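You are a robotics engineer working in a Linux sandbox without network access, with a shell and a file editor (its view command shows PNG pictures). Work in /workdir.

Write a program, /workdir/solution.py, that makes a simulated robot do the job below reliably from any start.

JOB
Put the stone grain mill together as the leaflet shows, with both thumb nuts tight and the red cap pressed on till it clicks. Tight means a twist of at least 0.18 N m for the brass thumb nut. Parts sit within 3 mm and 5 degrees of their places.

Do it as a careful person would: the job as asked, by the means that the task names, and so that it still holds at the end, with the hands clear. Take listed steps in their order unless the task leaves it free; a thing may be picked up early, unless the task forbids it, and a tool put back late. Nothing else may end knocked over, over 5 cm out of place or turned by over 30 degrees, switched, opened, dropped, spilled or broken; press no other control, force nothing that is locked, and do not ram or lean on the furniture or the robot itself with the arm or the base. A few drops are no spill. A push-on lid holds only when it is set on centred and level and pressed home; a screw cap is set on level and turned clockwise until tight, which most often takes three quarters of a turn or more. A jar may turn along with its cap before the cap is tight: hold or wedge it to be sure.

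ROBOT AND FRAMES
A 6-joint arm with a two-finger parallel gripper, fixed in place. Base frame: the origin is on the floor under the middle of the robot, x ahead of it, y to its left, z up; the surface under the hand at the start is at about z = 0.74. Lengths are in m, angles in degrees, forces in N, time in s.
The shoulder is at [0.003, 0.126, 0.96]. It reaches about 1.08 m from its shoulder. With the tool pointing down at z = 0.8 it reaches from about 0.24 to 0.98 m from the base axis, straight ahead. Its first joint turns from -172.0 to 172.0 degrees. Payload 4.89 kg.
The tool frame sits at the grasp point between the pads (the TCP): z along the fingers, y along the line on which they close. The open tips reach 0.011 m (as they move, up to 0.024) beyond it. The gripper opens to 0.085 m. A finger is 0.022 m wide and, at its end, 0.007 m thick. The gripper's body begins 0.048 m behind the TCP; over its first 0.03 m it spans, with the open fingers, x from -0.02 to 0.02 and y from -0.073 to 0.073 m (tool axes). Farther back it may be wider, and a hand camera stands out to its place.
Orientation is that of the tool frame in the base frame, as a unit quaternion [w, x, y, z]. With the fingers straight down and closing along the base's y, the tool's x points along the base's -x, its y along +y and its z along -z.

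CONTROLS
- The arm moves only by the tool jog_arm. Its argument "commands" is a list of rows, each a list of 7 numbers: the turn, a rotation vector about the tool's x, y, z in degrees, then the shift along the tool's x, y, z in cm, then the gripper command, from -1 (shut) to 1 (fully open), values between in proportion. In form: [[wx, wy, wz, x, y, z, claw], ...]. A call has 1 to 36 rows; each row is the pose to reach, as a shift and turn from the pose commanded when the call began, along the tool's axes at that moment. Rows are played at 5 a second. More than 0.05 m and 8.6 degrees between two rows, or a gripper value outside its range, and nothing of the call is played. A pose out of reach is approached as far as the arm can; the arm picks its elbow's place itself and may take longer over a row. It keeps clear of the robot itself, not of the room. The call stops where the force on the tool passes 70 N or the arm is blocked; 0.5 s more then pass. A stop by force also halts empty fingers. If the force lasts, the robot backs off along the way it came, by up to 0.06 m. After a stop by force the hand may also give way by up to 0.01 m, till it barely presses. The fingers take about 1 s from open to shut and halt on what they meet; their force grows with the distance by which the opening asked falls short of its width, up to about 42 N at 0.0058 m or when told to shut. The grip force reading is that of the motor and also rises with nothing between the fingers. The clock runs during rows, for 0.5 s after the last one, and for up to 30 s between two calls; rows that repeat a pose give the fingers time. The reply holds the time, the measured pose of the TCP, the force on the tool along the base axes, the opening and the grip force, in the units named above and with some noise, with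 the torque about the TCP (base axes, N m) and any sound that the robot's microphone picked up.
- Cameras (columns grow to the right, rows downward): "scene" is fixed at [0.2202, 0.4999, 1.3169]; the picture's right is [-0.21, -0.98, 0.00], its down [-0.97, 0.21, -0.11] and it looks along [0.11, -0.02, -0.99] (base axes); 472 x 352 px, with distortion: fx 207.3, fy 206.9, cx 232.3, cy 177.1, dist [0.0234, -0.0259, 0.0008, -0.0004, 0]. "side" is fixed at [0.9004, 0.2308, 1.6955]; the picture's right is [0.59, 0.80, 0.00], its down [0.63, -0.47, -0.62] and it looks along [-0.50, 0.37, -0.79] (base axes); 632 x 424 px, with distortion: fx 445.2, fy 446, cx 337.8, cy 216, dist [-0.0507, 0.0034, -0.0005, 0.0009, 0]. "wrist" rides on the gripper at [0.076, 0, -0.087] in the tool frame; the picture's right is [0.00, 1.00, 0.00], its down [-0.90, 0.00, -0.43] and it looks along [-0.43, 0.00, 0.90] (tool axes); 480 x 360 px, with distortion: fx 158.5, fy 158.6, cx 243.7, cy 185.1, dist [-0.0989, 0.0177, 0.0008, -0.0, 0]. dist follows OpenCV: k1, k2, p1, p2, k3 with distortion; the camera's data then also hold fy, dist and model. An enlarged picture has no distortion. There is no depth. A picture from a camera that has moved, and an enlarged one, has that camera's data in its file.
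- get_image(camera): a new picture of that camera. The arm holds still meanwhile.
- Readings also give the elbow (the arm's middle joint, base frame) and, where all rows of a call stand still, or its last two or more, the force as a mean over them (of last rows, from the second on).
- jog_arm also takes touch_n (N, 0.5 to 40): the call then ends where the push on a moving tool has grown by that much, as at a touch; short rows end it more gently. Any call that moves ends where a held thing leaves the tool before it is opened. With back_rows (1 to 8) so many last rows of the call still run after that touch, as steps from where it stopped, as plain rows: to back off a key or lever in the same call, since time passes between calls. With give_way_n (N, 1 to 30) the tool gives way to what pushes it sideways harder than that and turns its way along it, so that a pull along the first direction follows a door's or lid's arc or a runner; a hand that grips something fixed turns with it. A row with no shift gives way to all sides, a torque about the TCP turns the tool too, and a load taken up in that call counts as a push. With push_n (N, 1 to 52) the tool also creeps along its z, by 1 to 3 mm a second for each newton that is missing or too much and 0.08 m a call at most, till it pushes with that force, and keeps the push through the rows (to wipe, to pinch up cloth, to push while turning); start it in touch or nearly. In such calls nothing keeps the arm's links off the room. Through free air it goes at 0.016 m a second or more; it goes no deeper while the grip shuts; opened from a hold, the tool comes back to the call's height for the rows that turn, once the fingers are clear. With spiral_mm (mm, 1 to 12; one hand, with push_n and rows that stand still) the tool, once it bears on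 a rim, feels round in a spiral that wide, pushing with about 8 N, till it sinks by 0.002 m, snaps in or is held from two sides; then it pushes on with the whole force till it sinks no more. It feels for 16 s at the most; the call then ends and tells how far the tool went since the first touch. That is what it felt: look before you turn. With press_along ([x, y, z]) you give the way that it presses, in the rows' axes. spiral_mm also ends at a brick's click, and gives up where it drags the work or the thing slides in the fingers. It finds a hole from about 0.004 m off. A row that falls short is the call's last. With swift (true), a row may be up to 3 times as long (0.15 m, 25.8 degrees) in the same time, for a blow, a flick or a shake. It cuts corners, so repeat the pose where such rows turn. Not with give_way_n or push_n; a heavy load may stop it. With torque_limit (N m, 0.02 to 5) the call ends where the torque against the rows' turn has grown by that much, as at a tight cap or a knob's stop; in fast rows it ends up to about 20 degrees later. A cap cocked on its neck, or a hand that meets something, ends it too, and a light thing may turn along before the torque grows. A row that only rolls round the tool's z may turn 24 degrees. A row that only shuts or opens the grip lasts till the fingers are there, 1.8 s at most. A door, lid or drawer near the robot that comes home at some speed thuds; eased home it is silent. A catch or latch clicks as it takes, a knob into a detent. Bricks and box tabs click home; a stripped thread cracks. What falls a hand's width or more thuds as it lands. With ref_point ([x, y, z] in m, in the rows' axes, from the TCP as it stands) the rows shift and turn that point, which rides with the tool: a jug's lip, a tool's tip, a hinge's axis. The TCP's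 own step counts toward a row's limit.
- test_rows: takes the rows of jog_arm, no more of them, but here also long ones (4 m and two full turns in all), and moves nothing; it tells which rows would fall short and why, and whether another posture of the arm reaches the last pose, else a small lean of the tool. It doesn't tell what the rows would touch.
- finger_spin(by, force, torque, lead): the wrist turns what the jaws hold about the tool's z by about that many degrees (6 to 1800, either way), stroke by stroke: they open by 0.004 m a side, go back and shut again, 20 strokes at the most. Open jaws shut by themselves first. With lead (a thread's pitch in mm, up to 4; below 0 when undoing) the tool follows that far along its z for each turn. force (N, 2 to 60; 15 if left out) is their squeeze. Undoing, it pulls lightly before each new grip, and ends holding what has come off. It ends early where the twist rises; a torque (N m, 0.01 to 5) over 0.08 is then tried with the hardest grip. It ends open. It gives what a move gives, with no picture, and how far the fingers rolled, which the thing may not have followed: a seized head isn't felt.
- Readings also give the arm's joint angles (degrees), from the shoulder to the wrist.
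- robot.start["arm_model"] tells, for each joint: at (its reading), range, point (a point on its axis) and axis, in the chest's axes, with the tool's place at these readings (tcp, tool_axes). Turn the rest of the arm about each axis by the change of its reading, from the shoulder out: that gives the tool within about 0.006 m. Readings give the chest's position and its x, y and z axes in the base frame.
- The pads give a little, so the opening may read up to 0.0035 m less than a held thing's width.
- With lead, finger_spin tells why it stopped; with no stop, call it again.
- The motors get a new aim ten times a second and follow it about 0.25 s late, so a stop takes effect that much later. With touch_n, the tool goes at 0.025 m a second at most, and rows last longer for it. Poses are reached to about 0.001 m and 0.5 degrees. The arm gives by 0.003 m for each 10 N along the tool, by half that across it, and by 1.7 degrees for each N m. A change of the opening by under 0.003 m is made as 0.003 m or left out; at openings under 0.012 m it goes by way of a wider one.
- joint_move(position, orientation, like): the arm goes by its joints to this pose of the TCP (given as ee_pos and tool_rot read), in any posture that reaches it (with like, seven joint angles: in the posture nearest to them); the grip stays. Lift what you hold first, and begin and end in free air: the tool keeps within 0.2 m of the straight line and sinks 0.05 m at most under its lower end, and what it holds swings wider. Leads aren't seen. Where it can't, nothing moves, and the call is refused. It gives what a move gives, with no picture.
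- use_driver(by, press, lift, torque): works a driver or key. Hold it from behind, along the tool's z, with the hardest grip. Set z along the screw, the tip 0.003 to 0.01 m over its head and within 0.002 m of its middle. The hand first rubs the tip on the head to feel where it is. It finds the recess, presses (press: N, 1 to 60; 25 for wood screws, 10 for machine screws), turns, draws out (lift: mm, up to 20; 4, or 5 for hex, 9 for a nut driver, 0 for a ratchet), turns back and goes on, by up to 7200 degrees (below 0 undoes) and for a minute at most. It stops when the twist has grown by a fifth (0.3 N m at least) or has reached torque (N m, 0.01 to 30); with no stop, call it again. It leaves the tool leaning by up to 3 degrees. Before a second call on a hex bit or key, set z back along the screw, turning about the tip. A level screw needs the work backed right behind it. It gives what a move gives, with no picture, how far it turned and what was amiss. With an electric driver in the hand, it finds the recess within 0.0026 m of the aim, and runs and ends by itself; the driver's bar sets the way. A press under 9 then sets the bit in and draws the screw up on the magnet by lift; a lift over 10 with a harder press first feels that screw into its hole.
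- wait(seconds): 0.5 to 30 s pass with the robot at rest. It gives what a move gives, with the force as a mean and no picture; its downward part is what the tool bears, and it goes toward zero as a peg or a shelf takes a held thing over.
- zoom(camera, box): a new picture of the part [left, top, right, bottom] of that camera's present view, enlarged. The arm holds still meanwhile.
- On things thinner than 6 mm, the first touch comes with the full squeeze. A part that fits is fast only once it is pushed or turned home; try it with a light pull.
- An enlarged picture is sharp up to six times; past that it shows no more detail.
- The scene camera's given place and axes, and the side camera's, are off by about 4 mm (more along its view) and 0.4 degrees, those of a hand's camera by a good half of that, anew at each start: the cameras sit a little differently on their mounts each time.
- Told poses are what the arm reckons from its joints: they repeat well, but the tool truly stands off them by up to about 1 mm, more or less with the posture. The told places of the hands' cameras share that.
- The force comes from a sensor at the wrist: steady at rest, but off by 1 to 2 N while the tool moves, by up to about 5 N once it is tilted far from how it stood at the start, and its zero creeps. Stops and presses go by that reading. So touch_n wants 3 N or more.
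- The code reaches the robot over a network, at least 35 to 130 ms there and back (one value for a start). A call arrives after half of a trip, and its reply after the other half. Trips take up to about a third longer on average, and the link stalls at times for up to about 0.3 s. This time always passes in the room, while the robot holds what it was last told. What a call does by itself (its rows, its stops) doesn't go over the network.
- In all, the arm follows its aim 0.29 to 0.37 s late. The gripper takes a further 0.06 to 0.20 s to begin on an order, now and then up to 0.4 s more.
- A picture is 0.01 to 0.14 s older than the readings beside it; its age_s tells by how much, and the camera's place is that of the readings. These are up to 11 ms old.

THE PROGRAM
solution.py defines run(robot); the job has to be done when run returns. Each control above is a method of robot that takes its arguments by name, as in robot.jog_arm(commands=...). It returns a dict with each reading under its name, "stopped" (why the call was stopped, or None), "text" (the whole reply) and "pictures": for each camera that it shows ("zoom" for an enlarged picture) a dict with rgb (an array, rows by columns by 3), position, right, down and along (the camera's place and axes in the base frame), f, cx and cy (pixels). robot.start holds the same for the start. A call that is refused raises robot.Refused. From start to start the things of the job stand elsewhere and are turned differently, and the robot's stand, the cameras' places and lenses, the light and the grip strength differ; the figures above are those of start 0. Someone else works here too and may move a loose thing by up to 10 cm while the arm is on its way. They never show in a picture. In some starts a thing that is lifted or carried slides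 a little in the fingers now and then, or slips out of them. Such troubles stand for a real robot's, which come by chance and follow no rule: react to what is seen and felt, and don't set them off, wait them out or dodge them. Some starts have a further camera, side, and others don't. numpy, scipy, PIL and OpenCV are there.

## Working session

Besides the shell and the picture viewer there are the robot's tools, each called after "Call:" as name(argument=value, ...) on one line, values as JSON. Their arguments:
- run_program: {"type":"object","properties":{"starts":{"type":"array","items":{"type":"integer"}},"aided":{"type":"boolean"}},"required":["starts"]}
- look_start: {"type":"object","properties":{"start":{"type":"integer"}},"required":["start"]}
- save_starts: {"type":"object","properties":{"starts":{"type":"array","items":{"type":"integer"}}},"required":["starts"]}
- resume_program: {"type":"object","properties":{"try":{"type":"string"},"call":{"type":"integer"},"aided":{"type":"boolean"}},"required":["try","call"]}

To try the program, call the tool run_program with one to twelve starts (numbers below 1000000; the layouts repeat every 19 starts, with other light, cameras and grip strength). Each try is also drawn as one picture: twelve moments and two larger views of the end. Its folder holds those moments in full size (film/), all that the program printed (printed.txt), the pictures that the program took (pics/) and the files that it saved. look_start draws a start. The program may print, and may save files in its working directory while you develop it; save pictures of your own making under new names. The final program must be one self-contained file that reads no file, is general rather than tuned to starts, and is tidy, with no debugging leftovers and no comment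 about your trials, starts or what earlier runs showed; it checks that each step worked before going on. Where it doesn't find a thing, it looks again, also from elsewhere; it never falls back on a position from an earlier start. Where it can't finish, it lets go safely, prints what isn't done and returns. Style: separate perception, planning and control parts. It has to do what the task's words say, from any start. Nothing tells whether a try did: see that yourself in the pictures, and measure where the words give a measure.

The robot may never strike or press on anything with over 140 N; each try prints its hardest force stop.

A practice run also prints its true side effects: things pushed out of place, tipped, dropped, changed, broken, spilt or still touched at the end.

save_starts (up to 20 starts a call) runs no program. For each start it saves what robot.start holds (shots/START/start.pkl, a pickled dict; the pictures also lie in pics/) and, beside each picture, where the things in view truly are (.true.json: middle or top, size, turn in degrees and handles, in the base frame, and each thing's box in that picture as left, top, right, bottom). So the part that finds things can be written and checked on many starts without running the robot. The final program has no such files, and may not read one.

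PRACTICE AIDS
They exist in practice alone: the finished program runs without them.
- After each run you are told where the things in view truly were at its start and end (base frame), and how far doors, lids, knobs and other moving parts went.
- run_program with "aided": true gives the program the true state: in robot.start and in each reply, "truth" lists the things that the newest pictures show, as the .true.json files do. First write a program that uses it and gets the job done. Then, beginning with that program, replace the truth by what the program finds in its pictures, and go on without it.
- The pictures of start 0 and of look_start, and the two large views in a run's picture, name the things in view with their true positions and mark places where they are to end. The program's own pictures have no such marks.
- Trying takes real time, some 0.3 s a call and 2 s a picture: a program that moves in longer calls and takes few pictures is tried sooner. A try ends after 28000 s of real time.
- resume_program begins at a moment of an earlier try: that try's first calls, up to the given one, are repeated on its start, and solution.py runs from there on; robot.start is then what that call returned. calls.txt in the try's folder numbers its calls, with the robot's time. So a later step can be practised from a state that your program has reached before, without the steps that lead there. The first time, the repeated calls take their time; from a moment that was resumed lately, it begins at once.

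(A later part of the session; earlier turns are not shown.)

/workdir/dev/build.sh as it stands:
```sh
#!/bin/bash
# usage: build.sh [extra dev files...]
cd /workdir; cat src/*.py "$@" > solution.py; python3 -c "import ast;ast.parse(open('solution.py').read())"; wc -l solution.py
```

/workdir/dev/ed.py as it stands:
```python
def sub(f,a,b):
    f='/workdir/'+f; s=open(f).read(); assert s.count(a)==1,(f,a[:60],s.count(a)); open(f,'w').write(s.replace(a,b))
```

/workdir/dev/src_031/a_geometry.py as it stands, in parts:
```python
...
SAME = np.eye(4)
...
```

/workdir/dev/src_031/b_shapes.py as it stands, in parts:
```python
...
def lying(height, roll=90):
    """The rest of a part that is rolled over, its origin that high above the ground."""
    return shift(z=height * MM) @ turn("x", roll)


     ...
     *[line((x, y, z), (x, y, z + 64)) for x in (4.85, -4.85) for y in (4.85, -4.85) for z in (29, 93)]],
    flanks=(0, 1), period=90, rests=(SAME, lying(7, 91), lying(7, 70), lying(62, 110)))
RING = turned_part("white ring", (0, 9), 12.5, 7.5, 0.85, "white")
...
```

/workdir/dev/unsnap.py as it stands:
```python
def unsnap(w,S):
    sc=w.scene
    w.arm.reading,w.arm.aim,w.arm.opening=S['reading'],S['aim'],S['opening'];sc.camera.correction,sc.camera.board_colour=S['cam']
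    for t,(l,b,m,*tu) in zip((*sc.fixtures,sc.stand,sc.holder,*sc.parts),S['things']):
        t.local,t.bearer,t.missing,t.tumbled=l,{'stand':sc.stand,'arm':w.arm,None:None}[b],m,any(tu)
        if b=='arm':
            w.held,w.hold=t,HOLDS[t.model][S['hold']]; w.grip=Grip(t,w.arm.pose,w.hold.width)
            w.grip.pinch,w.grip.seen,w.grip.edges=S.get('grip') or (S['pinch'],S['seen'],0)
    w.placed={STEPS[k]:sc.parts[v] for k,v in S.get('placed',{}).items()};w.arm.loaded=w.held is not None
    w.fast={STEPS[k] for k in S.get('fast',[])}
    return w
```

View /workdir/m1.png

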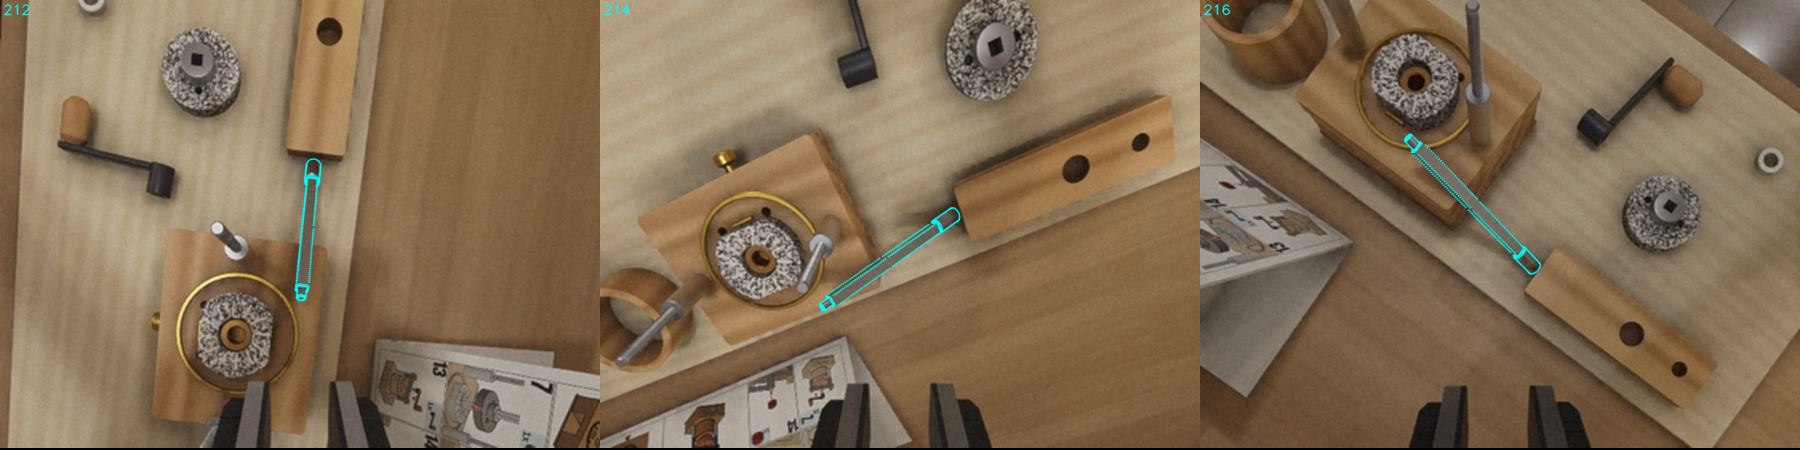

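```bash
cd /workdir; cat > /tmp/e3.py <<'EOF'
exec(open('/workdir/dev/ed.py').read())
sub('src/b_shapes.py','rests=(SAME, lying(7, 91), lying(7, 70), lying(62, 110)))','rests=(SAME, lying(7, 91), lying(7, 70), lying(5.5, 50), lying(62, 110)))')
EOF
python3 /tmp/e3.py; python3 dev/resume.py 031_start119 210; ls runs | tail -3
```

```text
2502 solution.py
ok
031_start123
031_start124
031_start125
```

Call:
resume_program(try="031_start119", call=210, aided=true)

```text
start 119: the program ran to its end; ended at 1831 s after 544 calls; force stops 0; side effects: none; picture: runs/032_start119/film.png
truly, at the start (base frame, m): beech mill stand middle [0.43, 0.57, 0.851], turned 0.0 degrees; bronze bush middle [0.547, 0.481, 0.765], turned -27.0 degrees; flat-sided bed stone middle [0.075, 0.505, 0.762], turned 0.0 degrees; steel spindle middle [0.092, 0.62, 0.84], turned 0.0 degrees; white spacer ring middle [0.135, 0.394, 0.756], turned 157.0 degrees; round runner stone middle [0.19, 0.505, 0.768], turned 0.0 degrees; beech casing middle [0.61, 0.585, 0.781], turned -125.0 degrees; copper hopper middle [0.791, 0.606, 0.778], turned 165.0 degrees; dark bridge bar middle [0.69, 0.485, 0.758], turned 0.0 degrees; black crank middle [0.269, 0.432, 0.764], turned -96.0 degrees; flour catcher middle [0.394, 0.406, 0.77], turned 132.0 degrees; black sleeve middle [0.79, 0.439, 0.777], turned -12.0 degrees; black sleeve middle [0.808, 0.384, 0.777], turned 95.0 degrees; brass thumb nut middle [0.744, 0.439, 0.759], turned 13.0 degrees; brass thumb nut middle [0.656, 0.442, 0.759], turned 98.0 degrees; red spindle cap middle [0.642, 0.341, 0.759], turned -167.0 degrees
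truly, at the end (base frame, m): beech mill stand middle [0.43, 0.57, 0.851], turned 0.0 degrees; bronze bush middle [0.43, 0.57, 0.813], turned -32.0 degrees; flat-sided bed stone middle [0.429, 0.57, 0.824], turned 0.0 degrees; steel spindle middle [0.43, 0.571, 0.89], turned -90.0 degrees; white spacer ring middle [0.43, 0.57, 0.83], turned -35.0 degrees; round runner stone middle [0.43, 0.57, 0.851], turned -1.0 degrees; beech casing middle [0.431, 0.569, 0.843], turned -130.0 degrees; copper hopper middle [0.431, 0.569, 0.892], turned 169.0 degrees; dark bridge bar middle [0.43, 0.571, 0.93], turned 0.0 degrees; black crank middle [0.477, 0.571, 0.969], turned 0.0 degrees; flour catcher middle [0.429, 0.536, 0.778], turned 0.0 degrees; black sleeve middle [0.362, 0.57, 0.899], turned -11.0 degrees; black sleeve middle [0.498, 0.57, 0.899], turned 99.0 degrees; brass thumb nut middle [0.498, 0.57, 0.943], turned -8.0 degrees; brass thumb nut middle [0.362, 0.57, 0.943], turned 72.0 degrees; red spindle cap middle [0.431, 0.571, 0.973], turned -166.0 degrees
!!! SETBACK the casing isn't where it was #335
END real 920 s, cpu 129, sim 1831 s, calls 754
```

```bash
cd /workdir; python3 dev/resume.py 031_start114 296
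```

```text
2502 solution.py
ok
```

Call:
resume_program(try="031_start114", call=296, aided=true)

```text
start 114: the program ran to its end; ended at 1976 s after 525 calls; force stops 0; side effects: none; picture: runs/033_start114/film.png
truly, at the start (base frame, m): beech mill stand middle [0.369, 0.494, 0.851], turned 177.0 degrees; bronze bush middle [0.223, 0.62, 0.765], turned -113.0 degrees; flat-sided bed stone middle [-0.025, 0.505, 0.762], turned 0.0 degrees; steel spindle middle [-0.008, 0.62, 0.84], turned 0.0 degrees; white spacer ring middle [0.017, 0.368, 0.756], turned 167.0 degrees; round runner stone middle [0.09, 0.505, 0.768], turned 0.0 degrees; beech casing middle [0.52, 0.595, 0.781], turned 0.0 degrees; copper hopper middle [0.691, 0.593, 0.778], turned -80.0 degrees; dark bridge bar middle [0.547, 0.341, 0.758], turned 179.0 degrees; black crank middle [0.094, 0.62, 0.789], turned 0.0 degrees; flour catcher middle [0.216, 0.361, 0.77], turned 179.0 degrees; black sleeve middle [0.308, 0.382, 0.777], turned 83.0 degrees; black sleeve middle [0.388, 0.593, 0.777], turned 47.0 degrees; brass thumb nut middle [0.351, 0.353, 0.759], turned 159.0 degrees; brass thumb nut middle [0.604, 0.499, 0.759], turned 165.0 degrees; red spindle cap middle [0.511, 0.4, 0.759], turned -58.0 degrees
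truly, at the end (base frame, m): beech mill stand middle [0.369, 0.494, 0.851], turned 177.0 degrees; bronze bush middle [0.369, 0.493, 0.813], turned -107.0 degrees; flat-sided bed stone middle [0.369, 0.494, 0.824], turned -3.0 degrees; steel spindle middle [0.369, 0.494, 0.89], turned -3.0 degrees; white spacer ring middle [0.369, 0.493, 0.83], turned 0.0 degrees; round runner stone middle [0.37, 0.493, 0.851], turned -3.0 degrees; beech casing middle [0.369, 0.494, 0.843], turned 6.0 degrees; copper hopper middle [0.369, 0.495, 0.892], turned -83.0 degrees; dark bridge bar middle [0.369, 0.494, 0.93], turned 177.0 degrees; black crank middle [0.323, 0.496, 0.969], turned 177.0 degrees; flour catcher middle [0.371, 0.528, 0.778], turned 177.0 degrees; black sleeve middle [0.301, 0.497, 0.899], turned 89.0 degrees; black sleeve middle [0.436, 0.49, 0.899], turned 89.0 degrees; brass thumb nut middle [0.301, 0.497, 0.943], turned 135.0 degrees; brass thumb nut middle [0.437, 0.49, 0.943], turned 134.0 degrees; red spindle cap middle [0.369, 0.494, 0.973], turned -61.0 degrees
!!! SETBACK the sleeve isn't where it was #514
END real 714 s, cpu 88, sim 1976 s, calls 821
```

```bash
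cd /workdir; dev/build.sh dev/log.py; awk 'length>120' src/*.py
```

```text
2481 solution.py
```

Call:
run_program(starts=[126,127,128,129,130,131,132,133,134,135,136,137], aided=true)

```text
start 126: the program ran to its end; ended at 1713 s after 736 calls; force stops 0; side effects: none; picture: runs/034_start126/film.png
truly, at the start (base frame, m): beech mill stand middle [0.267, 0.788, 0.851], turned -4.0 degrees; bronze bush middle [0.378, 0.648, 0.765], turned 164.0 degrees; flat-sided bed stone middle [-0.025, 0.655, 0.762], turned 0.0 degrees; steel spindle middle [-0.008, 0.77, 0.84], turned 0.0 degrees; white spacer ring middle [-0.009, 0.536, 0.756], turned -106.0 degrees; round runner stone middle [0.09, 0.655, 0.768], turned 0.0 degrees; beech casing middle [0.532, 0.726, 0.781], turned 111.0 degrees; copper hopper middle [0.692, 0.715, 0.778], turned 148.0 degrees; dark bridge bar middle [0.509, 0.56, 0.758], turned -65.0 degrees; black crank middle [0.169, 0.62, 0.764], turned -94.0 degrees; flour catcher middle [0.266, 0.559, 0.77], turned -176.0 degrees; black sleeve middle [0.38, 0.496, 0.777], turned 137.0 degrees; black sleeve middle [0.349, 0.596, 0.777], turned 77.0 degrees; brass thumb nut middle [0.636, 0.524, 0.759], turned 49.0 degrees; brass thumb nut middle [0.686, 0.557, 0.759], turned -1.0 degrees; red spindle cap middle [0.317, 0.653, 0.759], turned 145.0 degrees
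truly, at the end (base frame, m): beech mill stand middle [0.267, 0.788, 0.851], turned -4.0 degrees; bronze bush middle [0.268, 0.788, 0.813], turned 168.0 degrees; flat-sided bed stone middle [0.267, 0.788, 0.824], turned -4.0 degrees; steel spindle middle [0.268, 0.788, 0.89], turned -5.0 degrees; white spacer ring middle [0.268, 0.789, 0.83], turned -158.0 degrees; round runner stone middle [0.268, 0.788, 0.851], turned 174.0 degrees; beech casing middle [0.268, 0.787, 0.843], turned 115.0 degrees; copper hopper middle [0.269, 0.788, 0.892], turned 150.0 degrees; dark bridge bar middle [0.268, 0.788, 0.93], turned 176.0 degrees; black crank middle [0.315, 0.784, 0.969], turned -5.0 degrees; flour catcher middle [0.265, 0.753, 0.778], turned -5.0 degrees; black sleeve middle [0.199, 0.793, 0.899], turned 141.0 degrees; black sleeve middle [0.336, 0.783, 0.899], turned 73.0 degrees; brass thumb nut middle [0.2, 0.793, 0.943], turned 10.0 degrees; brass thumb nut middle [0.335, 0.783, 0.943], turned -21.0 degrees; red spindle cap middle [0.269, 0.788, 0.973], turned 146.0 degrees
!!! SETBACK the flour catcher doesn't go in #62
!!! SETBACK there is no room to take the crank #640
END real 1224 s, cpu 121, sim 1712 s, calls 736

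start 127: the program ran to its end; ended at 1623 s after 713 calls; force stops 0; side effects: none; picture: runs/034_start127/film.png
truly, at the start (base frame, m): beech mill stand middle [0.332, 0.534, 0.851], turned -178.0 degrees; bronze bush middle [0.266, 0.425, 0.765], turned -85.0 degrees; flat-sided bed stone middle [-0.021, 0.366, 0.762], turned -155.0 degrees; steel spindle middle [-0.008, 0.62, 0.84], turned 0.0 degrees; white spacer ring middle [0.049, 0.366, 0.756], turned -89.0 degrees; round runner stone middle [0.09, 0.505, 0.768], turned 0.0 degrees; beech casing middle [0.671, 0.587, 0.781], turned 93.0 degrees; copper hopper middle [0.678, 0.378, 0.778], turned 81.0 degrees; dark bridge bar middle [0.59, 0.485, 0.758], turned 0.0 degrees; black crank middle [0.144, 0.666, 0.758], turned -9.0 degrees; flour catcher middle [0.158, 0.341, 0.77], turned -101.0 degrees; black sleeve middle [0.525, 0.572, 0.777], turned -106.0 degrees; black sleeve middle [0.277, 0.353, 0.777], turned -64.0 degrees; brass thumb nut middle [0.357, 0.411, 0.759], turned 81.0 degrees; brass thumb nut middle [0.566, 0.396, 0.759], turned -179.0 degrees; red spindle cap middle [0.501, 0.405, 0.759], turned -176.0 degrees
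truly, at the end (base frame, m): beech mill stand middle [0.329, 0.534, 0.851], turned -176.0 degrees; bronze bush middle [0.33, 0.534, 0.813], turned -78.0 degrees; flat-sided bed stone middle [0.33, 0.534, 0.824], turned -176.0 degrees; steel spindle middle [0.33, 0.534, 0.89], turned 4.0 degrees; white spacer ring middle [0.329, 0.534, 0.83], turned 106.0 degrees; round runner stone middle [0.33, 0.534, 0.851], turned 3.0 degrees; beech casing middle [0.329, 0.533, 0.843], turned 92.0 degrees; copper hopper middle [0.329, 0.532, 0.892], turned 73.0 degrees; dark bridge bar middle [0.329, 0.534, 0.93], turned 4.0 degrees; black crank middle [0.284, 0.531, 0.969], turned -176.0 degrees; flour catcher middle [0.327, 0.569, 0.778], turned -176.0 degrees; black sleeve middle [0.262, 0.529, 0.899], turned -109.0 degrees; black sleeve middle [0.397, 0.539, 0.899], turned -61.0 degrees; brass thumb nut middle [0.397, 0.539, 0.943], turned 45.0 degrees; brass thumb nut middle [0.262, 0.53, 0.943], turned 157.0 degrees; red spindle cap middle [0.329, 0.533, 0.973], turned -177.0 degrees
!!! SETBACK the flour catcher doesn't go in #75
END real 1268 s, cpu 132, sim 1623 s, calls 713

start 128: the program ran to its end; ended at 2084 s after 853 calls; force stops 0; side effects: none; picture: runs/034_start128/film.png
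truly, at the start (base frame, m): beech mill stand middle [0.272, 0.708, 0.851], turned 13.0 degrees; bronze bush middle [0.337, 0.474, 0.765], turned -60.0 degrees; flat-sided bed stone middle [-0.025, 0.605, 0.762], turned 0.0 degrees; steel spindle middle [-0.008, 0.72, 0.84], turned 0.0 degrees; white spacer ring middle [0.055, 0.483, 0.756], turned -23.0 degrees; round runner stone middle [0.09, 0.605, 0.768], turned 0.0 degrees; beech casing middle [0.52, 0.695, 0.781], turned 0.0 degrees; copper hopper middle [0.714, 0.72, 0.778], turned 14.0 degrees; dark bridge bar middle [0.626, 0.597, 0.758], turned -14.0 degrees; black crank middle [0.094, 0.72, 0.789], turned 0.0 degrees; flour catcher middle [0.267, 0.544, 0.77], turned -93.0 degrees; black sleeve middle [0.184, 0.46, 0.777], turned -151.0 degrees; black sleeve middle [0.443, 0.564, 0.777], turned -103.0 degrees; brass thumb nut middle [0.602, 0.67, 0.759], turned 28.0 degrees; brass thumb nut middle [0.697, 0.507, 0.759], turned 10.0 degrees; red spindle cap middle [0.431, 0.46, 0.759], turned 110.0 degrees
truly, at the end (base frame, m): beech mill stand middle [0.272, 0.707, 0.851], turned 14.0 degrees; bronze bush middle [0.271, 0.707, 0.813], turned -51.0 degrees; flat-sided bed stone middle [0.272, 0.707, 0.824], turned 14.0 degrees; steel spindle middle [0.272, 0.707, 0.89], turned 13.0 degrees; white spacer ring middle [0.271, 0.707, 0.83], turned -179.0 degrees; round runner stone middle [0.271, 0.707, 0.851], turned -166.0 degrees; beech casing middle [0.272, 0.707, 0.843], turned 3.0 degrees; copper hopper middle [0.273, 0.708, 0.892], turned 35.0 degrees; dark bridge bar middle [0.272, 0.707, 0.93], turned 14.0 degrees; black crank middle [0.317, 0.718, 0.969], turned 13.0 degrees; flour catcher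 middle [0.279, 0.673, 0.778], turned 14.0 degrees; black sleeve middle [0.337, 0.723, 0.899], turned -135.0 degrees; black sleeve middle [0.206, 0.692, 0.899], turned -101.0 degrees; brass thumb nut middle [0.206, 0.691, 0.943], turned -158.0 degrees; brass thumb nut middle [0.338, 0.723, 0.943], turned -13.0 degrees; red spindle cap middle [0.273, 0.708, 0.973], turned 111.0 degrees
!!! SETBACK the part has slipped out of the fingers #104
!!! SETBACK the part has slipped out of the fingers #602
!!! SETBACK the part has slipped out of the fingers #632
!!! SETBACK the thumb nut isn't seen in its place #680
END real 1561 s, cpu 233, sim 2084 s, calls 853

start 129: the program ran to its end; ended at 1569 s after 679 calls; force stops 0; side effects: none; picture: runs/034_start129/film.png
truly, at the start (base frame, m): beech mill stand middle [0.38, 0.62, 0.851], turned 0.0 degrees; bronze bush middle [0.254, 0.68, 0.765], turned -3.0 degrees; flat-sided bed stone middle [0.025, 0.555, 0.762], turned 0.0 degrees; steel spindle middle [0.042, 0.67, 0.84], turned 0.0 degrees; white spacer ring middle [-0.017, 0.457, 0.756], turned -170.0 degrees; round runner stone middle [0.14, 0.555, 0.768], turned 0.0 degrees; beech casing middle [0.57, 0.645, 0.781], turned 0.0 degrees; copper hopper middle [0.737, 0.63, 0.778], turned 26.0 degrees; dark bridge bar middle [0.532, 0.5, 0.758], turned -178.0 degrees; black crank middle [0.159, 0.676, 0.787], turned -92.0 degrees; flour catcher middle [0.23, 0.397, 0.77], turned -24.0 degrees; black sleeve middle [0.384, 0.517, 0.777], turned 54.0 degrees; black sleeve middle [0.406, 0.419, 0.777], turned 93.0 degrees; brass thumb nut middle [0.534, 0.387, 0.759], turned 135.0 degrees; brass thumb nut middle [0.723, 0.413, 0.759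], turned -95.0 degrees; red spindle cap middle [0.35, 0.396, 0.759], turned -143.0 degrees
truly, at the end (base frame, m): beech mill stand middle [0.38, 0.62, 0.851], turned 0.0 degrees; bronze bush middle [0.38, 0.62, 0.813], turned -21.0 degrees; flat-sided bed stone middle [0.38, 0.62, 0.824], turned -1.0 degrees; steel spindle middle [0.38, 0.62, 0.89], turned -2.0 degrees; white spacer ring middle [0.38, 0.62, 0.83], turned 25.0 degrees; round runner stone middle [0.379, 0.62, 0.851], turned -2.0 degrees; beech casing middle [0.38, 0.62, 0.843], turned 3.0 degrees; copper hopper middle [0.381, 0.62, 0.892], turned 27.0 degrees; dark bridge bar middle [0.38, 0.62, 0.93], turned -180.0 degrees; black crank middle [0.426, 0.619, 0.969], turned -2.0 degrees; flour catcher middle [0.381, 0.586, 0.778], turned 0.0 degrees; black sleeve middle [0.313, 0.62, 0.899], turned 46.0 degrees; black sleeve middle [0.448, 0.62, 0.899], turned 85.0 degrees; brass thumb nut middle [0.448, 0.62, 0.943], turned 112.0 degrees; brass thumb nut middle [0.312, 0.62, 0.943], turned -128.0 degrees; red spindle cap middle [0.38, 0.62, 0.973], turned -140.0 degrees
END real 1212 s, cpu 125, sim 1569 s, calls 679

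start 130: the program ran to its end; ended at 1642 s after 727 calls; force stops 0; side effects: none; picture: runs/034_start130/film.png
truly, at the start (base frame, m): beech mill stand middle [0.38, 0.62, 0.851], turned 0.0 degrees; bronze bush middle [0.235, 0.539, 0.765], turned 76.0 degrees; flat-sided bed stone middle [0.025, 0.555, 0.762], turned 0.0 degrees; steel spindle middle [0.042, 0.67, 0.84], turned 0.0 degrees; white spacer ring middle [0.13, 0.44, 0.756], turned 0.0 degrees; round runner stone middle [0.14, 0.555, 0.768], turned 0.0 degrees; beech casing middle [0.57, 0.645, 0.781], turned 0.0 degrees; copper hopper middle [0.715, 0.645, 0.778], turned 0.0 degrees; dark bridge bar middle [0.626, 0.56, 0.758], turned -175.0 degrees; black crank middle [0.144, 0.67, 0.789], turned 0.0 degrees; flour catcher middle [0.364, 0.446, 0.77], turned -112.0 degrees; black sleeve middle [0.516, 0.477, 0.777], turned -28.0 degrees; black sleeve middle [0.26, 0.498, 0.777], turned 100.0 degrees; brass thumb nut middle [0.674, 0.472, 0.759], turned 95.0 degrees; brass thumb nut middle [0.468, 0.513, 0.759], turned 131.0 degrees; red spindle cap middle [0.642, 0.404, 0.759], turned 25.0 degrees
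truly, at the end (base frame, m): beech mill stand middle [0.38, 0.62, 0.851], turned 0.0 degrees; bronze bush middle [0.38, 0.62, 0.813], turned 57.0 degrees; flat-sided bed stone middle [0.38, 0.619, 0.824], turned 0.0 degrees; steel spindle middle [0.38, 0.62, 0.89], turned -3.0 degrees; white spacer ring middle [0.38, 0.62, 0.83], turned -140.0 degrees; round runner stone middle [0.38, 0.62, 0.851], turned -2.0 degrees; beech casing middle [0.38, 0.619, 0.843], turned -6.0 degrees; copper hopper middle [0.381, 0.613, 0.896], turned -12.0 degrees; dark bridge bar middle [0.379, 0.62, 0.93], turned 180.0 degrees; black crank middle [0.426, 0.618, 0.969], turned -3.0 degrees; flour catcher middle [0.381, 0.586, 0.778], turned 0.0 degrees; black sleeve middle [0.313, 0.62, 0.899], turned -24.0 degrees; black sleeve middle [0.448, 0.62, 0.899], turned 99.0 degrees; brass thumb nut middle [0.448, 0.62, 0.943], turned 67.0 degrees; brass thumb nut middle [0.312, 0.62, 0.943], turned 111.0 degrees; red spindle cap middle [0.38, 0.62, 0.973], turned 24.0 degrees
END real 1232 s, cpu 124, sim 1642 s, calls 727

start 131: the program ran to its end; ended at 1599 s after 642 calls; force stops 0; side effects: gm sleeve2 on the floor; picture: runs/034_start131/film.png
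truly, at the start (base frame, m): beech mill stand middle [0.26, 0.634, 0.851], turned -179.0 degrees; bronze bush middle [0.341, 0.469, 0.765], turned 19.0 degrees; flat-sided bed stone middle [-0.025, 0.605, 0.762], turned 0.0 degrees; steel spindle middle [-0.008, 0.72, 0.84], turned 0.0 degrees; white spacer ring middle [0.022, 0.482, 0.756], turned -78.0 degrees; round runner stone middle [0.09, 0.605, 0.768], turned 0.0 degrees; beech casing middle [0.52, 0.695, 0.781], turned 0.0 degrees; copper hopper middle [0.685, 0.729, 0.778], turned 5.0 degrees; dark bridge bar middle [0.59, 0.585, 0.758], turned 0.0 degrees; black crank middle [0.094, 0.72, 0.789], turned 0.0 degrees; flour catcher middle [0.185, 0.495, 0.77], turned 0.0 degrees; black sleeve middle [0.462, 0.546, 0.777], turned -71.0 degrees; black sleeve middle [0.245, 0.483, 0.777], turned -122.0 degrees; brass thumb nut middle [0.494, 0.502, 0.759], turned 115.0 degrees; brass thumb nut middle [0.635, 0.456, 0.759], turned 57.0 degrees; red spindle cap middle [0.375, 0.692, 0.759], turned 87.0 degrees
truly, at the end (base frame, m): beech mill stand middle [0.258, 0.636, 0.851], turned -177.0 degrees; bronze bush middle [0.258, 0.635, 0.813], turned 20.0 degrees; flat-sided bed stone middle [0.258, 0.636, 0.824], turned 2.0 degrees; steel spindle middle [0.258, 0.636, 0.89], turned 2.0 degrees; white spacer ring middle [0.258, 0.635, 0.83], turned 137.0 degrees; round runner stone middle [0.258, 0.636, 0.851], turned -178.0 degrees; beech casing middle [0.258, 0.637, 0.843], turned 5.0 degrees; copper hopper middle [0.258, 0.638, 0.892], turned 8.0 degrees; dark bridge bar middle [0.59, 0.585, 0.758], turned 0.0 degrees; black crank middle [0.094, 0.72, 0.789], turned 0.0 degrees; flour catcher middle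 [0.255, 0.67, 0.778], turned -178.0 degrees; black sleeve middle [0.189, 0.632, 0.899], turned -66.0 degrees; black sleeve middle [0.243, -0.506, 0.008], turned -167.0 degrees; brass thumb nut middle [0.494, 0.502, 0.759], turned 115.0 degrees; brass thumb nut middle [0.635, 0.456, 0.759], turned 57.0 degrees; red spindle cap middle [0.375, 0.692, 0.759], turned 87.0 degrees
!!! SETBACK the flour catcher doesn't go in #91
!!! SETBACK the part has slipped out of the fingers #333
!!! SETBACK the sleeve isn't where it was #420
!!! SETBACK no way is found to move the sleeve #494
!!! SETBACK no way is found to move the sleeve #509
!!! SETBACK no way is found to move the sleeve #524
!!! SETBACK the sleeve isn't where it was #557
!!! SETBACK there is no room to take the sleeve #588
!!! SETBACK no way is found to move the sleeve #596
!!! SETBACK no way is found to move the sleeve #609
Not done: sleeve, bridge bar, thumb nut, thumb nut, crank, red cap; the sleeve isn't where it was.
!!! SETBACK the sleeve isn't where it was #640
END real 1328 s, cpu 370, sim 1598 s, calls 642

start 132: the program ran to its end; ended at 1779 s after 742 calls; force stops 0; side effects: none; picture: runs/034_start132/film.png
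truly, at the start (base frame, m): beech mill stand middle [0.403, 0.68, 0.851], turned 22.0 degrees; bronze bush middle [0.164, 0.525, 0.765], turned 140.0 degrees; flat-sided bed stone middle [0.025, 0.655, 0.762], turned 0.0 degrees; steel spindle middle [0.042, 0.77, 0.84], turned 0.0 degrees; white spacer ring middle [0.067, 0.558, 0.756], turned -167.0 degrees; round runner stone middle [0.14, 0.655, 0.768], turned 0.0 degrees; beech casing middle [0.57, 0.745, 0.781], turned 0.0 degrees; copper hopper middle [0.718, 0.76, 0.778], turned 18.0 degrees; dark bridge bar middle [0.64, 0.635, 0.758], turned 0.0 degrees; black crank middle [0.259, 0.731, 0.764], turned 132.0 degrees; flour catcher middle [0.301, 0.535, 0.77], turned 90.0 degrees; black sleeve middle [0.626, 0.671, 0.777], turned -82.0 degrees; black sleeve middle [0.637, 0.572, 0.777], turned -166.0 degrees; brass thumb nut middle [0.763, 0.588, 0.759], turned -104.0 degrees; brass thumb nut middle [0.754, 0.635, 0.759], turned 114.0 degrees; red spindle cap middle [0.432, 0.494, 0.759], turned 107.0 degrees
truly, at the end (base frame, m): beech mill stand middle [0.403, 0.68, 0.851], turned 22.0 degrees; bronze bush middle [0.403, 0.68, 0.813], turned 138.0 degrees; flat-sided bed stone middle [0.403, 0.68, 0.824], turned 23.0 degrees; steel spindle middle [0.404, 0.68, 0.89], turned 23.0 degrees; white spacer ring middle [0.403, 0.68, 0.83], turned -170.0 degrees; round runner stone middle [0.403, 0.68, 0.851], turned -157.0 degrees; beech casing middle [0.404, 0.68, 0.843], turned -1.0 degrees; copper hopper middle [0.404, 0.679, 0.892], turned 58.0 degrees; dark bridge bar middle [0.403, 0.68, 0.93], turned 23.0 degrees; black crank middle [0.446, 0.698, 0.969], turned 23.0 degrees; flour catcher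 middle [0.416, 0.648, 0.778], turned 22.0 degrees; black sleeve middle [0.466, 0.706, 0.899], turned -81.0 degrees; black sleeve middle [0.34, 0.653, 0.899], turned 94.0 degrees; brass thumb nut middle [0.466, 0.706, 0.943], turned -114.0 degrees; brass thumb nut middle [0.34, 0.654, 0.943], turned 114.0 degrees; red spindle cap middle [0.404, 0.68, 0.973], turned 103.0 degrees
!!! SETBACK the part has slipped out of the fingers #348
END real 1333 s, cpu 152, sim 1779 s, calls 742

start 133: the program ran to its end; ended at 1173 s after 376 calls; force stops 0; side effects: none; picture: runs/034_start133/film.png
truly, at the start (base frame, m): beech mill stand middle [0.369, 0.494, 0.851], turned 177.0 degrees; bronze bush middle [0.223, 0.62, 0.765], turned -113.0 degrees; flat-sided bed stone middle [-0.025, 0.505, 0.762], turned 0.0 degrees; steel spindle middle [-0.008, 0.62, 0.84], turned 0.0 degrees; white spacer ring middle [0.017, 0.368, 0.756], turned 167.0 degrees; round runner stone middle [0.09, 0.505, 0.768], turned 0.0 degrees; beech casing middle [0.52, 0.595, 0.781], turned 0.0 degrees; copper hopper middle [0.691, 0.593, 0.778], turned -80.0 degrees; dark bridge bar middle [0.547, 0.341, 0.758], turned 179.0 degrees; black crank middle [0.094, 0.62, 0.789], turned 0.0 degrees; flour catcher middle [0.216, 0.361, 0.77], turned 179.0 degrees; black sleeve middle [0.308, 0.382, 0.777], turned 83.0 degrees; black sleeve middle [0.388, 0.593, 0.777], turned 47.0 degrees; brass thumb nut middle [0.351, 0.353, 0.759], turned 159.0 degrees; brass thumb nut middle [0.604, 0.499, 0.759], turned 165.0 degrees; red spindle cap middle [0.511, 0.4, 0.759], turned -58.0 degrees
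truly, at the end (base frame, m): beech mill stand middle [0.369, 0.494, 0.851], turned 177.0 degrees; bronze bush middle [0.369, 0.494, 0.813], turned -111.0 degrees; flat-sided bed stone middle [0.369, 0.494, 0.824], turned -4.0 degrees; steel spindle middle [-0.008, 0.62, 0.84], turned 0.0 degrees; white spacer ring middle [0.017, 0.368, 0.756], turned 167.0 degrees; round runner stone middle [0.09, 0.505, 0.768], turned 0.0 degrees; beech casing middle [0.52, 0.595, 0.781], turned 0.0 degrees; copper hopper middle [0.691, 0.593, 0.778], turned -80.0 degrees; dark bridge bar middle [0.547, 0.341, 0.758], turned 179.0 degrees; black crank middle [0.094, 0.62, 0.789], turned 0.0 degrees; flour catcher middle [0.37, 0.528, 0.778], turned 177.0 degrees; black sleeve middle [0.308, 0.382, 0.777], turned 83.0 degrees; black sleeve middle [0.212, 0.509, 0.777], turned 50.0 degrees; brass thumb nut middle [0.351, 0.353, 0.759], turned 159.0 degrees; brass thumb nut middle [0.604, 0.499, 0.759], turned 165.0 degrees; red spindle cap middle [0.511, 0.4, 0.759], turned -58.0 degrees
!!! SETBACK no way is found to move the spindle #220
!!! SETBACK no way is found to move the spindle #235
!!! SETBACK no way is found to move the spindle #262
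!!! SETBACK no way is found to move the spindle #275
!!! SETBACK the spindle isn't where it was #294
!!! SETBACK no way is found to move the spindle #321
!!! SETBACK no way is found to move the spindle #335
Not done: spindle, white ring, runner stone, casing, hopper, sleeve, sleeve, bridge bar, thumb nut, thumb nut, crank, red cap; the fingers missed the spindle.
!!! SETBACK the fingers missed the spindle #374
END real 1566 s, cpu 732, sim 1173 s, calls 376

start 134: the program ran to its end; ended at 1569 s after 686 calls; force stops 0; side effects: none; picture: runs/034_start134/film.png
truly, at the start (base frame, m): beech mill stand middle [0.472, 0.671, 0.851], turned -88.0 degrees; bronze bush middle [0.311, 0.726, 0.765], turned -136.0 degrees; flat-sided bed stone middle [0.075, 0.605, 0.762], turned 0.0 degrees; steel spindle middle [0.092, 0.72, 0.84], turned 0.0 degrees; white spacer ring middle [0.136, 0.503, 0.756], turned 111.0 degrees; round runner stone middle [0.19, 0.605, 0.768], turned 0.0 degrees; beech casing middle [0.62, 0.695, 0.781], turned 0.0 degrees; copper hopper middle [0.756, 0.677, 0.778], turned 71.0 degrees; dark bridge bar middle [0.69, 0.585, 0.758], turned 0.0 degrees; black crank middle [0.194, 0.72, 0.789], turned 0.0 degrees; flour catcher middle [0.288, 0.516, 0.77], turned 0.0 degrees; black sleeve middle [0.745, 0.488, 0.777], turned -156.0 degrees; black sleeve middle [0.597, 0.486, 0.777], turned 104.0 degrees; brass thumb nut middle [0.4, 0.465, 0.759], turned 158.0 degrees; brass thumb nut middle [0.777, 0.532, 0.759], turned -49.0 degrees; red spindle cap middle [0.292, 0.639, 0.759], turned -11.0 degrees
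truly, at the end (base frame, m): beech mill stand middle [0.472, 0.671, 0.851], turned -88.0 degrees; bronze bush middle [0.473, 0.671, 0.813], turned -133.0 degrees; flat-sided bed stone middle [0.473, 0.671, 0.824], turned -89.0 degrees; steel spindle middle [0.472, 0.67, 0.89], turned 1.0 degrees; white spacer ring middle [0.473, 0.671, 0.83], turned 116.0 degrees; round runner stone middle [0.473, 0.671, 0.851], turned 91.0 degrees; beech casing middle [0.472, 0.671, 0.843], turned 37.0 degrees; copper hopper middle [0.471, 0.671, 0.892], turned 69.0 degrees; dark bridge bar middle [0.472, 0.67, 0.93], turned 92.0 degrees; black crank middle [0.473, 0.624, 0.969], turned -89.0 degrees; flour catcher middle [0.438, 0.669, 0.778], turned -88.0 degrees; black sleeve middle [0.47, 0.739, 0.899], turned -156.0 degrees; black sleeve middle [0.475, 0.602, 0.899], turned 108.0 degrees; brass thumb nut middle [0.475, 0.603, 0.943], turned 130.0 degrees; brass thumb nut middle [0.47, 0.739, 0.943], turned -81.0 degrees; red spindle cap middle [0.472, 0.669, 0.973], turned -12.0 degrees
!!! SETBACK the flour catcher isn't where it was #68
END real 1206 s, cpu 122, sim 1569 s, calls 686

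start 135: the program ran to its end; ended at 1581 s after 665 calls; force stops 0; side effects: none; picture: runs/034_start135/film.png
truly, at the start (base frame, m): beech mill stand middle [0.33, 0.57, 0.851], turned 0.0 degrees; bronze bush middle [0.212, 0.545, 0.765], turned -46.0 degrees; flat-sided bed stone middle [0.007, 0.371, 0.762], turned 74.0 degrees; steel spindle middle [-0.008, 0.62, 0.84], turned 0.0 degrees; white spacer ring middle [0.078, 0.37, 0.756], turned -27.0 degrees; round runner stone middle [0.09, 0.505, 0.768], turned 0.0 degrees; beech casing middle [0.532, 0.622, 0.781], turned 107.0 degrees; copper hopper middle [0.711, 0.57, 0.778], turned 43.0 degrees; dark bridge bar middle [0.679, 0.451, 0.758], turned -170.0 degrees; black crank middle [0.12, 0.618, 0.787], turned -74.0 degrees; flour catcher middle [0.32, 0.413, 0.77], turned -58.0 degrees; black sleeve middle [0.21, 0.608, 0.777], turned 65.0 degrees; black sleeve middle [0.417, 0.346, 0.777], turned 15.0 degrees; brass thumb nut middle [0.538, 0.461, 0.759], turned -115.0 degrees; brass thumb nut middle [0.543, 0.36, 0.759], turned 133.0 degrees; red spindle cap middle [0.212, 0.371, 0.759], turned 131.0 degrees
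truly, at the end (base frame, m): beech mill stand middle [0.33, 0.57, 0.851], turned 0.0 degrees; flat-sided bed stone middle [0.33, 0.569, 0.824], turned 0.0 degrees; steel spindle middle [0.33, 0.569, 0.89], turned -1.0 degrees; white spacer ring middle [0.33, 0.57, 0.83], turned 168.0 degrees; round runner stone middle [0.33, 0.569, 0.851], turned -1.0 degrees; beech casing middle [0.33, 0.57, 0.843], turned 106.0 degrees; copper hopper middle [0.33, 0.571, 0.892], turned 39.0 degrees; dark bridge bar middle [0.33, 0.57, 0.93], turned 180.0 degrees; black crank middle [0.377, 0.568, 0.969], turned -1.0 degrees; flour catcher middle [0.329, 0.535, 0.778], turned 0.0 degrees; black sleeve middle [0.262, 0.57, 0.899], turned 63.0 degrees; black sleeve middle [0.398, 0.57, 0.899], turned 19.0 degrees; brass thumb nut middle [0.262, 0.57, 0.943], turned -145.0 degrees; brass thumb nut middle [0.398, 0.57, 0.943], turned 108.0 degrees; red spindle cap middle [0.331, 0.569, 0.973], turned 127.0 degrees; grain mill board middle [0.33, 0.5, 0.746], turned 0.0 degrees
!!! SETBACK the flour catcher doesn't go in #62
END real 1210 s, cpu 127, sim 1581 s, calls 665

start 136: the program ran to its end; ended at 1571 s after 661 calls; force stops 0; side effects: none; picture: runs/034_start136/film.png
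truly, at the start (base frame, m): beech mill stand middle [0.311, 0.711, 0.851], turned -10.0 degrees; bronze bush middle [0.445, 0.63, 0.765], turned -144.0 degrees; flat-sided bed stone middle [-0.025, 0.655, 0.762], turned 0.0 degrees; steel spindle middle [-0.008, 0.77, 0.84], turned 0.0 degrees; white spacer ring middle [-0.029, 0.551, 0.756], turned -55.0 degrees; round runner stone middle [0.09, 0.655, 0.768], turned 0.0 degrees; beech casing middle [0.495, 0.768, 0.781], turned -9.0 degrees; copper hopper middle [0.665, 0.745, 0.778], turned 0.0 degrees; dark bridge bar middle [0.59, 0.635, 0.758], turned 0.0 degrees; black crank middle [0.094, 0.77, 0.789], turned 0.0 degrees; flour catcher middle [0.308, 0.522, 0.77], turned -21.0 degrees; black sleeve middle [0.399, 0.58, 0.777], turned -177.0 degrees; black sleeve middle [0.485, 0.675, 0.777], turned -89.0 degrees; brass thumb nut middle [0.611, 0.581, 0.759], turned 21.0 degrees; brass thumb nut middle [0.514, 0.589, 0.759], turned -146.0 degrees; red spindle cap middle [0.421, 0.498, 0.759], turned -34.0 degrees
truly, at the end (base frame, m): beech mill stand middle [0.311, 0.711, 0.851], turned -10.0 degrees; bronze bush middle [0.31, 0.711, 0.813], turned -145.0 degrees; flat-sided bed stone middle [0.311, 0.711, 0.824], turned -10.0 degrees; steel spindle middle [0.311, 0.711, 0.89], turned -12.0 degrees; white spacer ring middle [0.31, 0.711, 0.83], turned -16.0 degrees; round runner stone middle [0.311, 0.711, 0.851], turned 168.0 degrees; beech casing middle [0.311, 0.71, 0.843], turned -4.0 degrees; copper hopper middle [0.311, 0.711, 0.892], turned 2.0 degrees; dark bridge bar middle [0.311, 0.711, 0.93], turned -10.0 degrees; black crank middle [0.356, 0.701, 0.969], turned -12.0 degrees; flour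 catcher middle [0.304, 0.677, 0.778], turned -10.0 degrees; black sleeve middle [0.244, 0.723, 0.899], turned -173.0 degrees; black sleeve middle [0.378, 0.7, 0.899], turned -107.0 degrees; brass thumb nut middle [0.378, 0.699, 0.943], turned -8.0 degrees; brass thumb nut middle [0.244, 0.723, 0.943], turned -179.0 degrees; red spindle cap middle [0.312, 0.71, 0.973], turned -31.0 degrees
!!! SETBACK the flour catcher doesn't go in #59
END real 1177 s, cpu 120, sim 1571 s, calls 661

start 137: the program ran to its end; ended at 1536 s after 672 calls; force stops 0; side effects: none; picture: runs/034_start137/film.png
truly, at the start (base frame, m): beech mill stand middle [0.482, 0.404, 0.851], turned -97.0 degrees; bronze bush middle [0.345, 0.61, 0.765], turned 86.0 degrees; flat-sided bed stone middle [0.125, 0.505, 0.762], turned 0.0 degrees; steel spindle middle [0.142, 0.62, 0.84], turned 0.0 degrees; white spacer ring middle [0.096, 0.386, 0.756], turned 110.0 degrees; round runner stone middle [0.24, 0.505, 0.768], turned 0.0 degrees; beech casing middle [0.683, 0.616, 0.781], turned -122.0 degrees; copper hopper middle [0.85, 0.622, 0.778], turned -92.0 degrees; dark bridge bar middle [0.74, 0.485, 0.758], turned 0.0 degrees; black crank middle [0.471, 0.564, 0.764], turned 45.0 degrees; flour catcher middle [0.302, 0.352, 0.77], turned 79.0 degrees; black sleeve middle [0.622, 0.499, 0.777], turned -71.0 degrees; black sleeve middle [0.584, 0.523, 0.777], turned -8.0 degrees; brass thumb nut middle [0.829, 0.357, 0.759], turned -81.0 degrees; brass thumb nut middle [0.607, 0.434, 0.759], turned -90.0 degrees; red spindle cap middle [0.759, 0.337, 0.759], turned 27.0 degrees
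truly, at the end (base frame, m): beech mill stand middle [0.482, 0.404, 0.851], turned -98.0 degrees; bronze bush middle [0.482, 0.404, 0.813], turned 96.0 degrees; flat-sided bed stone middle [0.483, 0.404, 0.824], turned -98.0 degrees; steel spindle middle [0.482, 0.403, 0.89], turned -7.0 degrees; white spacer ring middle [0.482, 0.404, 0.83], turned 160.0 degrees; round runner stone middle [0.483, 0.404, 0.851], turned -97.0 degrees; beech casing middle [0.482, 0.404, 0.843], turned -109.0 degrees; copper hopper middle [0.483, 0.404, 0.892], turned -88.0 degrees; dark bridge bar middle [0.482, 0.403, 0.93], turned 82.0 degrees; black crank middle [0.477, 0.357, 0.969], turned -97.0 degrees; flour catcher middle [0.448, 0.408, 0.778], turned -98.0 degrees; black sleeve middle [0.491, 0.471, 0.899], turned -75.0 degrees; black sleeve middle [0.473, 0.337, 0.899], turned -23.0 degrees; brass thumb nut middle [0.473, 0.336, 0.943], turned -111.0 degrees; brass thumb nut middle [0.491, 0.471, 0.943], turned -119.0 degrees; red spindle cap middle [0.482, 0.402, 0.973], turned 22.0 degrees
END real 1161 s, cpu 124, sim 1536 s, calls 672
```

```bash
cd /workdir; grep -n "" runs/034_start133/log.txt | sed -n '58,125p' | cut -c1-230
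```

```text
58:    see bronze bush #158 e0.64 p0.28 s0.85 d[-0.07  0.01 -0.01  0.09  0.19  0.01]
59:    in hand  d [ 0.03 -0.01  0.03 -0.09  0.17 -0.  ] true-believed [-0.87  0.29  1.02] tilt 1/0.2
60:  trim err [-0.4   0.75  0.26] [ 0.42  0.08 -0.15]
61:    #163 jog_ar [5] touch at[ 0.53 -0.43 59.66] F=[ 0.2  0.3 -1. ] T=[-0.06 -0.05 -0.01] w=27.8 
62:    see bronze bush #164 e0.62 p0.28 s0.84 d[ 0.69 -0.04 -0.81 -0.09 -0.39  0.  ]
63:    see bronze bush #164 e0.62 p0.28 s0.85 d[ 0.13 -0.06 -0.01 -0.09 -0.37 -0.01]
64:    in hand  d [-0.1  -0.04  0.04  0.07 -0.34  0.01] true-believed [-1.34 -0.2   1.58] tilt 1/0.6
65:  LOWER bronze bush gap -0.4 in stand [ 0.1  -0.11 47.62] yaw 110.1 tilt 0.6 F [-0.92 -0.84  3.64]
66:inspect ['bronze bush'] #168 t=400
67:    see stand #174 e0.67 p0.82 s0.87 d[-0.08  0.24 -0.15  0.03  0.01 -0.08]
68:    see bronze bush #174 e0.63 p0.46 s0.80 d[-0.2  -0.14  0.6  -0.36 -0.66 -0.28]
69:  INSPECT bronze bush [ 0.23  0.03  0.6   0.75 -0.11 -0.14]
70:  TRUE bronze bush [ 0.  0. 61.] foot 48 yaw -288.0 tilt 0 | stand [0.369, 0.494, 0.851] 177.0
71:do ['bed stone'] #174 t=406
72:    see stand #182 e0.68 p0.81 s0.69 d[ 0.4  -0.08  0.19  0.06  0.02  0.32]
73:pick ['bed stone'] #182 t=423
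74:    see bed stone #187 e0.63 p0.57 s0.77 d[ 0.19 -0.9   0.51  0.44  0.47  1.99]
75:    see bed stone #196 e0.66 p0.51 s0.75 d[ 0.03 -0.11 -0.31  0.39  0.44  0.07]
76:    in hand  d [ 0.32  0.07  0.07 -0.04 -0.52 -0.11] true-believed [-1.18 -0.11  0.7 ] tilt 0/0.7
77:  held bed stone hold 3 w 72.2 lean -0 F [ 0.38 -0.2  -1.87]
78:place ['bed stone'] #197 t=455
79:    review stand e0.65 p0.67 s0.54
80:    see bed stone #201 e0.62 p0.44 s0.75 d[-0.01  0.07 -0.16  0.05 -0.    0.22]
81:    see bed stone #201 e0.63 p0.44 s0.75 d[ 0.05 -0.07  0.    0.06 -0.07  0.25]
82:    in hand  d [ 0.07  0.01  0.02  0.2  -0.16 -0.16] true-believed [-0.76  0.22  1.18] tilt 1/0.2
83:  trim err [-0.17  0.04 -0.13] [ 0.19 -0.05  0.24]
84:    #204 jog_ar [5] touch at[ 0.17 -0.03 61.37] F=[-0.98 -0.43  2.6 ] T=[ 0.03 -0.1   0.03] w=72.2 
85:  LOWER bed stone gap -0.6 in stand [ 0.05  0.03 61.36] yaw -0.2 tilt 0.4 F [-0.98 -0.43  2.6 ]
86:inspect ['bed stone'] #206 t=478
87:    see stand #213 e0.66 p0.74 s0.72 d[-0.08  0.12  0.55  0.04  0.05 -0.1 ]
88:    see bed stone #213 e0.69 p0.68 s0.77 d[ 0.07 -0.12 -0.98  0.37  0.49 -0.27]
89:  INSPECT bed stone [-0.02 -0.06 -0.98  0.37  0.49 -0.5 ]
90:  TRUE flat-sided bed stone [ 0.  0. 72.] foot 62 yaw -181.0 tilt 0 | stand [0.369, 0.494, 0.851] 177.0
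91:do ['spindle'] #213 t=487
92:    see spindle #220 e0.72 p0.66 s0.07 d[ -0.78  -9.77  -2.11  -1.72  -0.44 -10.51]
93:!!! SETBACK no way is found to move the spindle #220
94:do ['spindle'] #221 t=507
95:find_missing ['spindle'] #221
96:   spindle found [580.6  719.45 -11.44] yaw 96.4 tilt 90.2 cpu 59 [([-0.008, 0.62, 0.84], 0)]
97:    see spindle #235 e0.65 p0.00 s0.00 d[ 2.21  2.5  -0.29  0.42  0.19 -0.  ]
98:    improved spindle e0.81 p0.95 s0.20 d[-1.84  1.25 -1.9   4.23 -0.    7.64]
99:!!! SETBACK no way is found to move the spindle #235
100:do ['spindle'] #236 t=579
101:find_missing ['spindle'] #236
102:   spindle found [576.4  719.13  -5.82] yaw 95.5 tilt 92.6 cpu 131 [([-0.008, 0.62, 0.84], 0)]
103:  SHORT 257 28 [-3.21 -1.56 -1.99  0.06 -0.22  0.61] t: 690.1 | ee_pos: [0.6378, 0.6459, 0.9115] | tool_rot: [-0.16, 0.467, 0.868, 0.047] | ft_force: [-0.2, 0.4, 0.2] | mean force: [0.32, 0.7, -0.06] | ft_torque: [-0.1, -0.08,
104:    see spindle #262 e0.66 p0.92 s0.18 d[ 0.34 -1.86  0.17  0.06  0.06  0.54]
105:!!! SETBACK no way is found to move the spindle #262
106:do ['spindle'] #263 t=701
107:find_missing ['spindle'] #263
108:   spindle found [507.   711.46 -10.37] yaw -82.7 tilt 91.7 cpu 54 [([-0.008, 0.62, 0.84], 0)]
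109:    see spindle #275 enan p0.00 s0.01 d[-0.75 -0.56 -0.16  0.03  0.03 -0.01]
110:    improved spindle e0.64 p0.95 s0.28 d[ 0.37  6.87 -1.7  -1.61 -0.69  5.83]
111:!!! SETBACK no way is found to move the spindle #275
112:do ['spindle'] #276 t=770
113:find_missing ['spindle'] #276
114:   spindle found [439.7  469.2  134.14] yaw 5.6 tilt 110.0 cpu 52 [([-0.008, 0.62, 0.84], 0)]
115:    see stand #290 e0.59 p0.63 s0.63 d[-0.49  0.62 -0.32 -0.01  0.05  0.07]
116:    see bronze bush #290 e0.76 p0.43 s0.75 d[ 0.3  -0.08  0.15 -0.04  0.01 -0.  ]
117:pick ['spindle'] #290 t=837
118:    see spindle #294 e0.28 p0.86 s0.68 d[ 0.39  4.27  4.95 -0.03  0.02 -0.08]
119:    improved spindle e0.35 p0.81 s0.62 d[-1.85  1.07  0.7  10.2   0.33  6.  ]
120:!!! SETBACK the spindle isn't where it was #294
121:do ['spindle'] #295 t=850
122:find_missing ['spindle'] #295
123:   spindle found [560.18 707.07  39.13] yaw 93.0 tilt 134.6 cpu 141 [([-0.008, 0.62, 0.84], 0)]
124:    see spindle #321 e0.30 p0.91 s0.58 d[-0.84  1.01 -0.99 -0.07 -0.41  0.09]
125:    improved spindle e0.45 p0.90 s0.65 d[  4.92  -0.71   0.86 -10.73  -1.72  -8.26]
```

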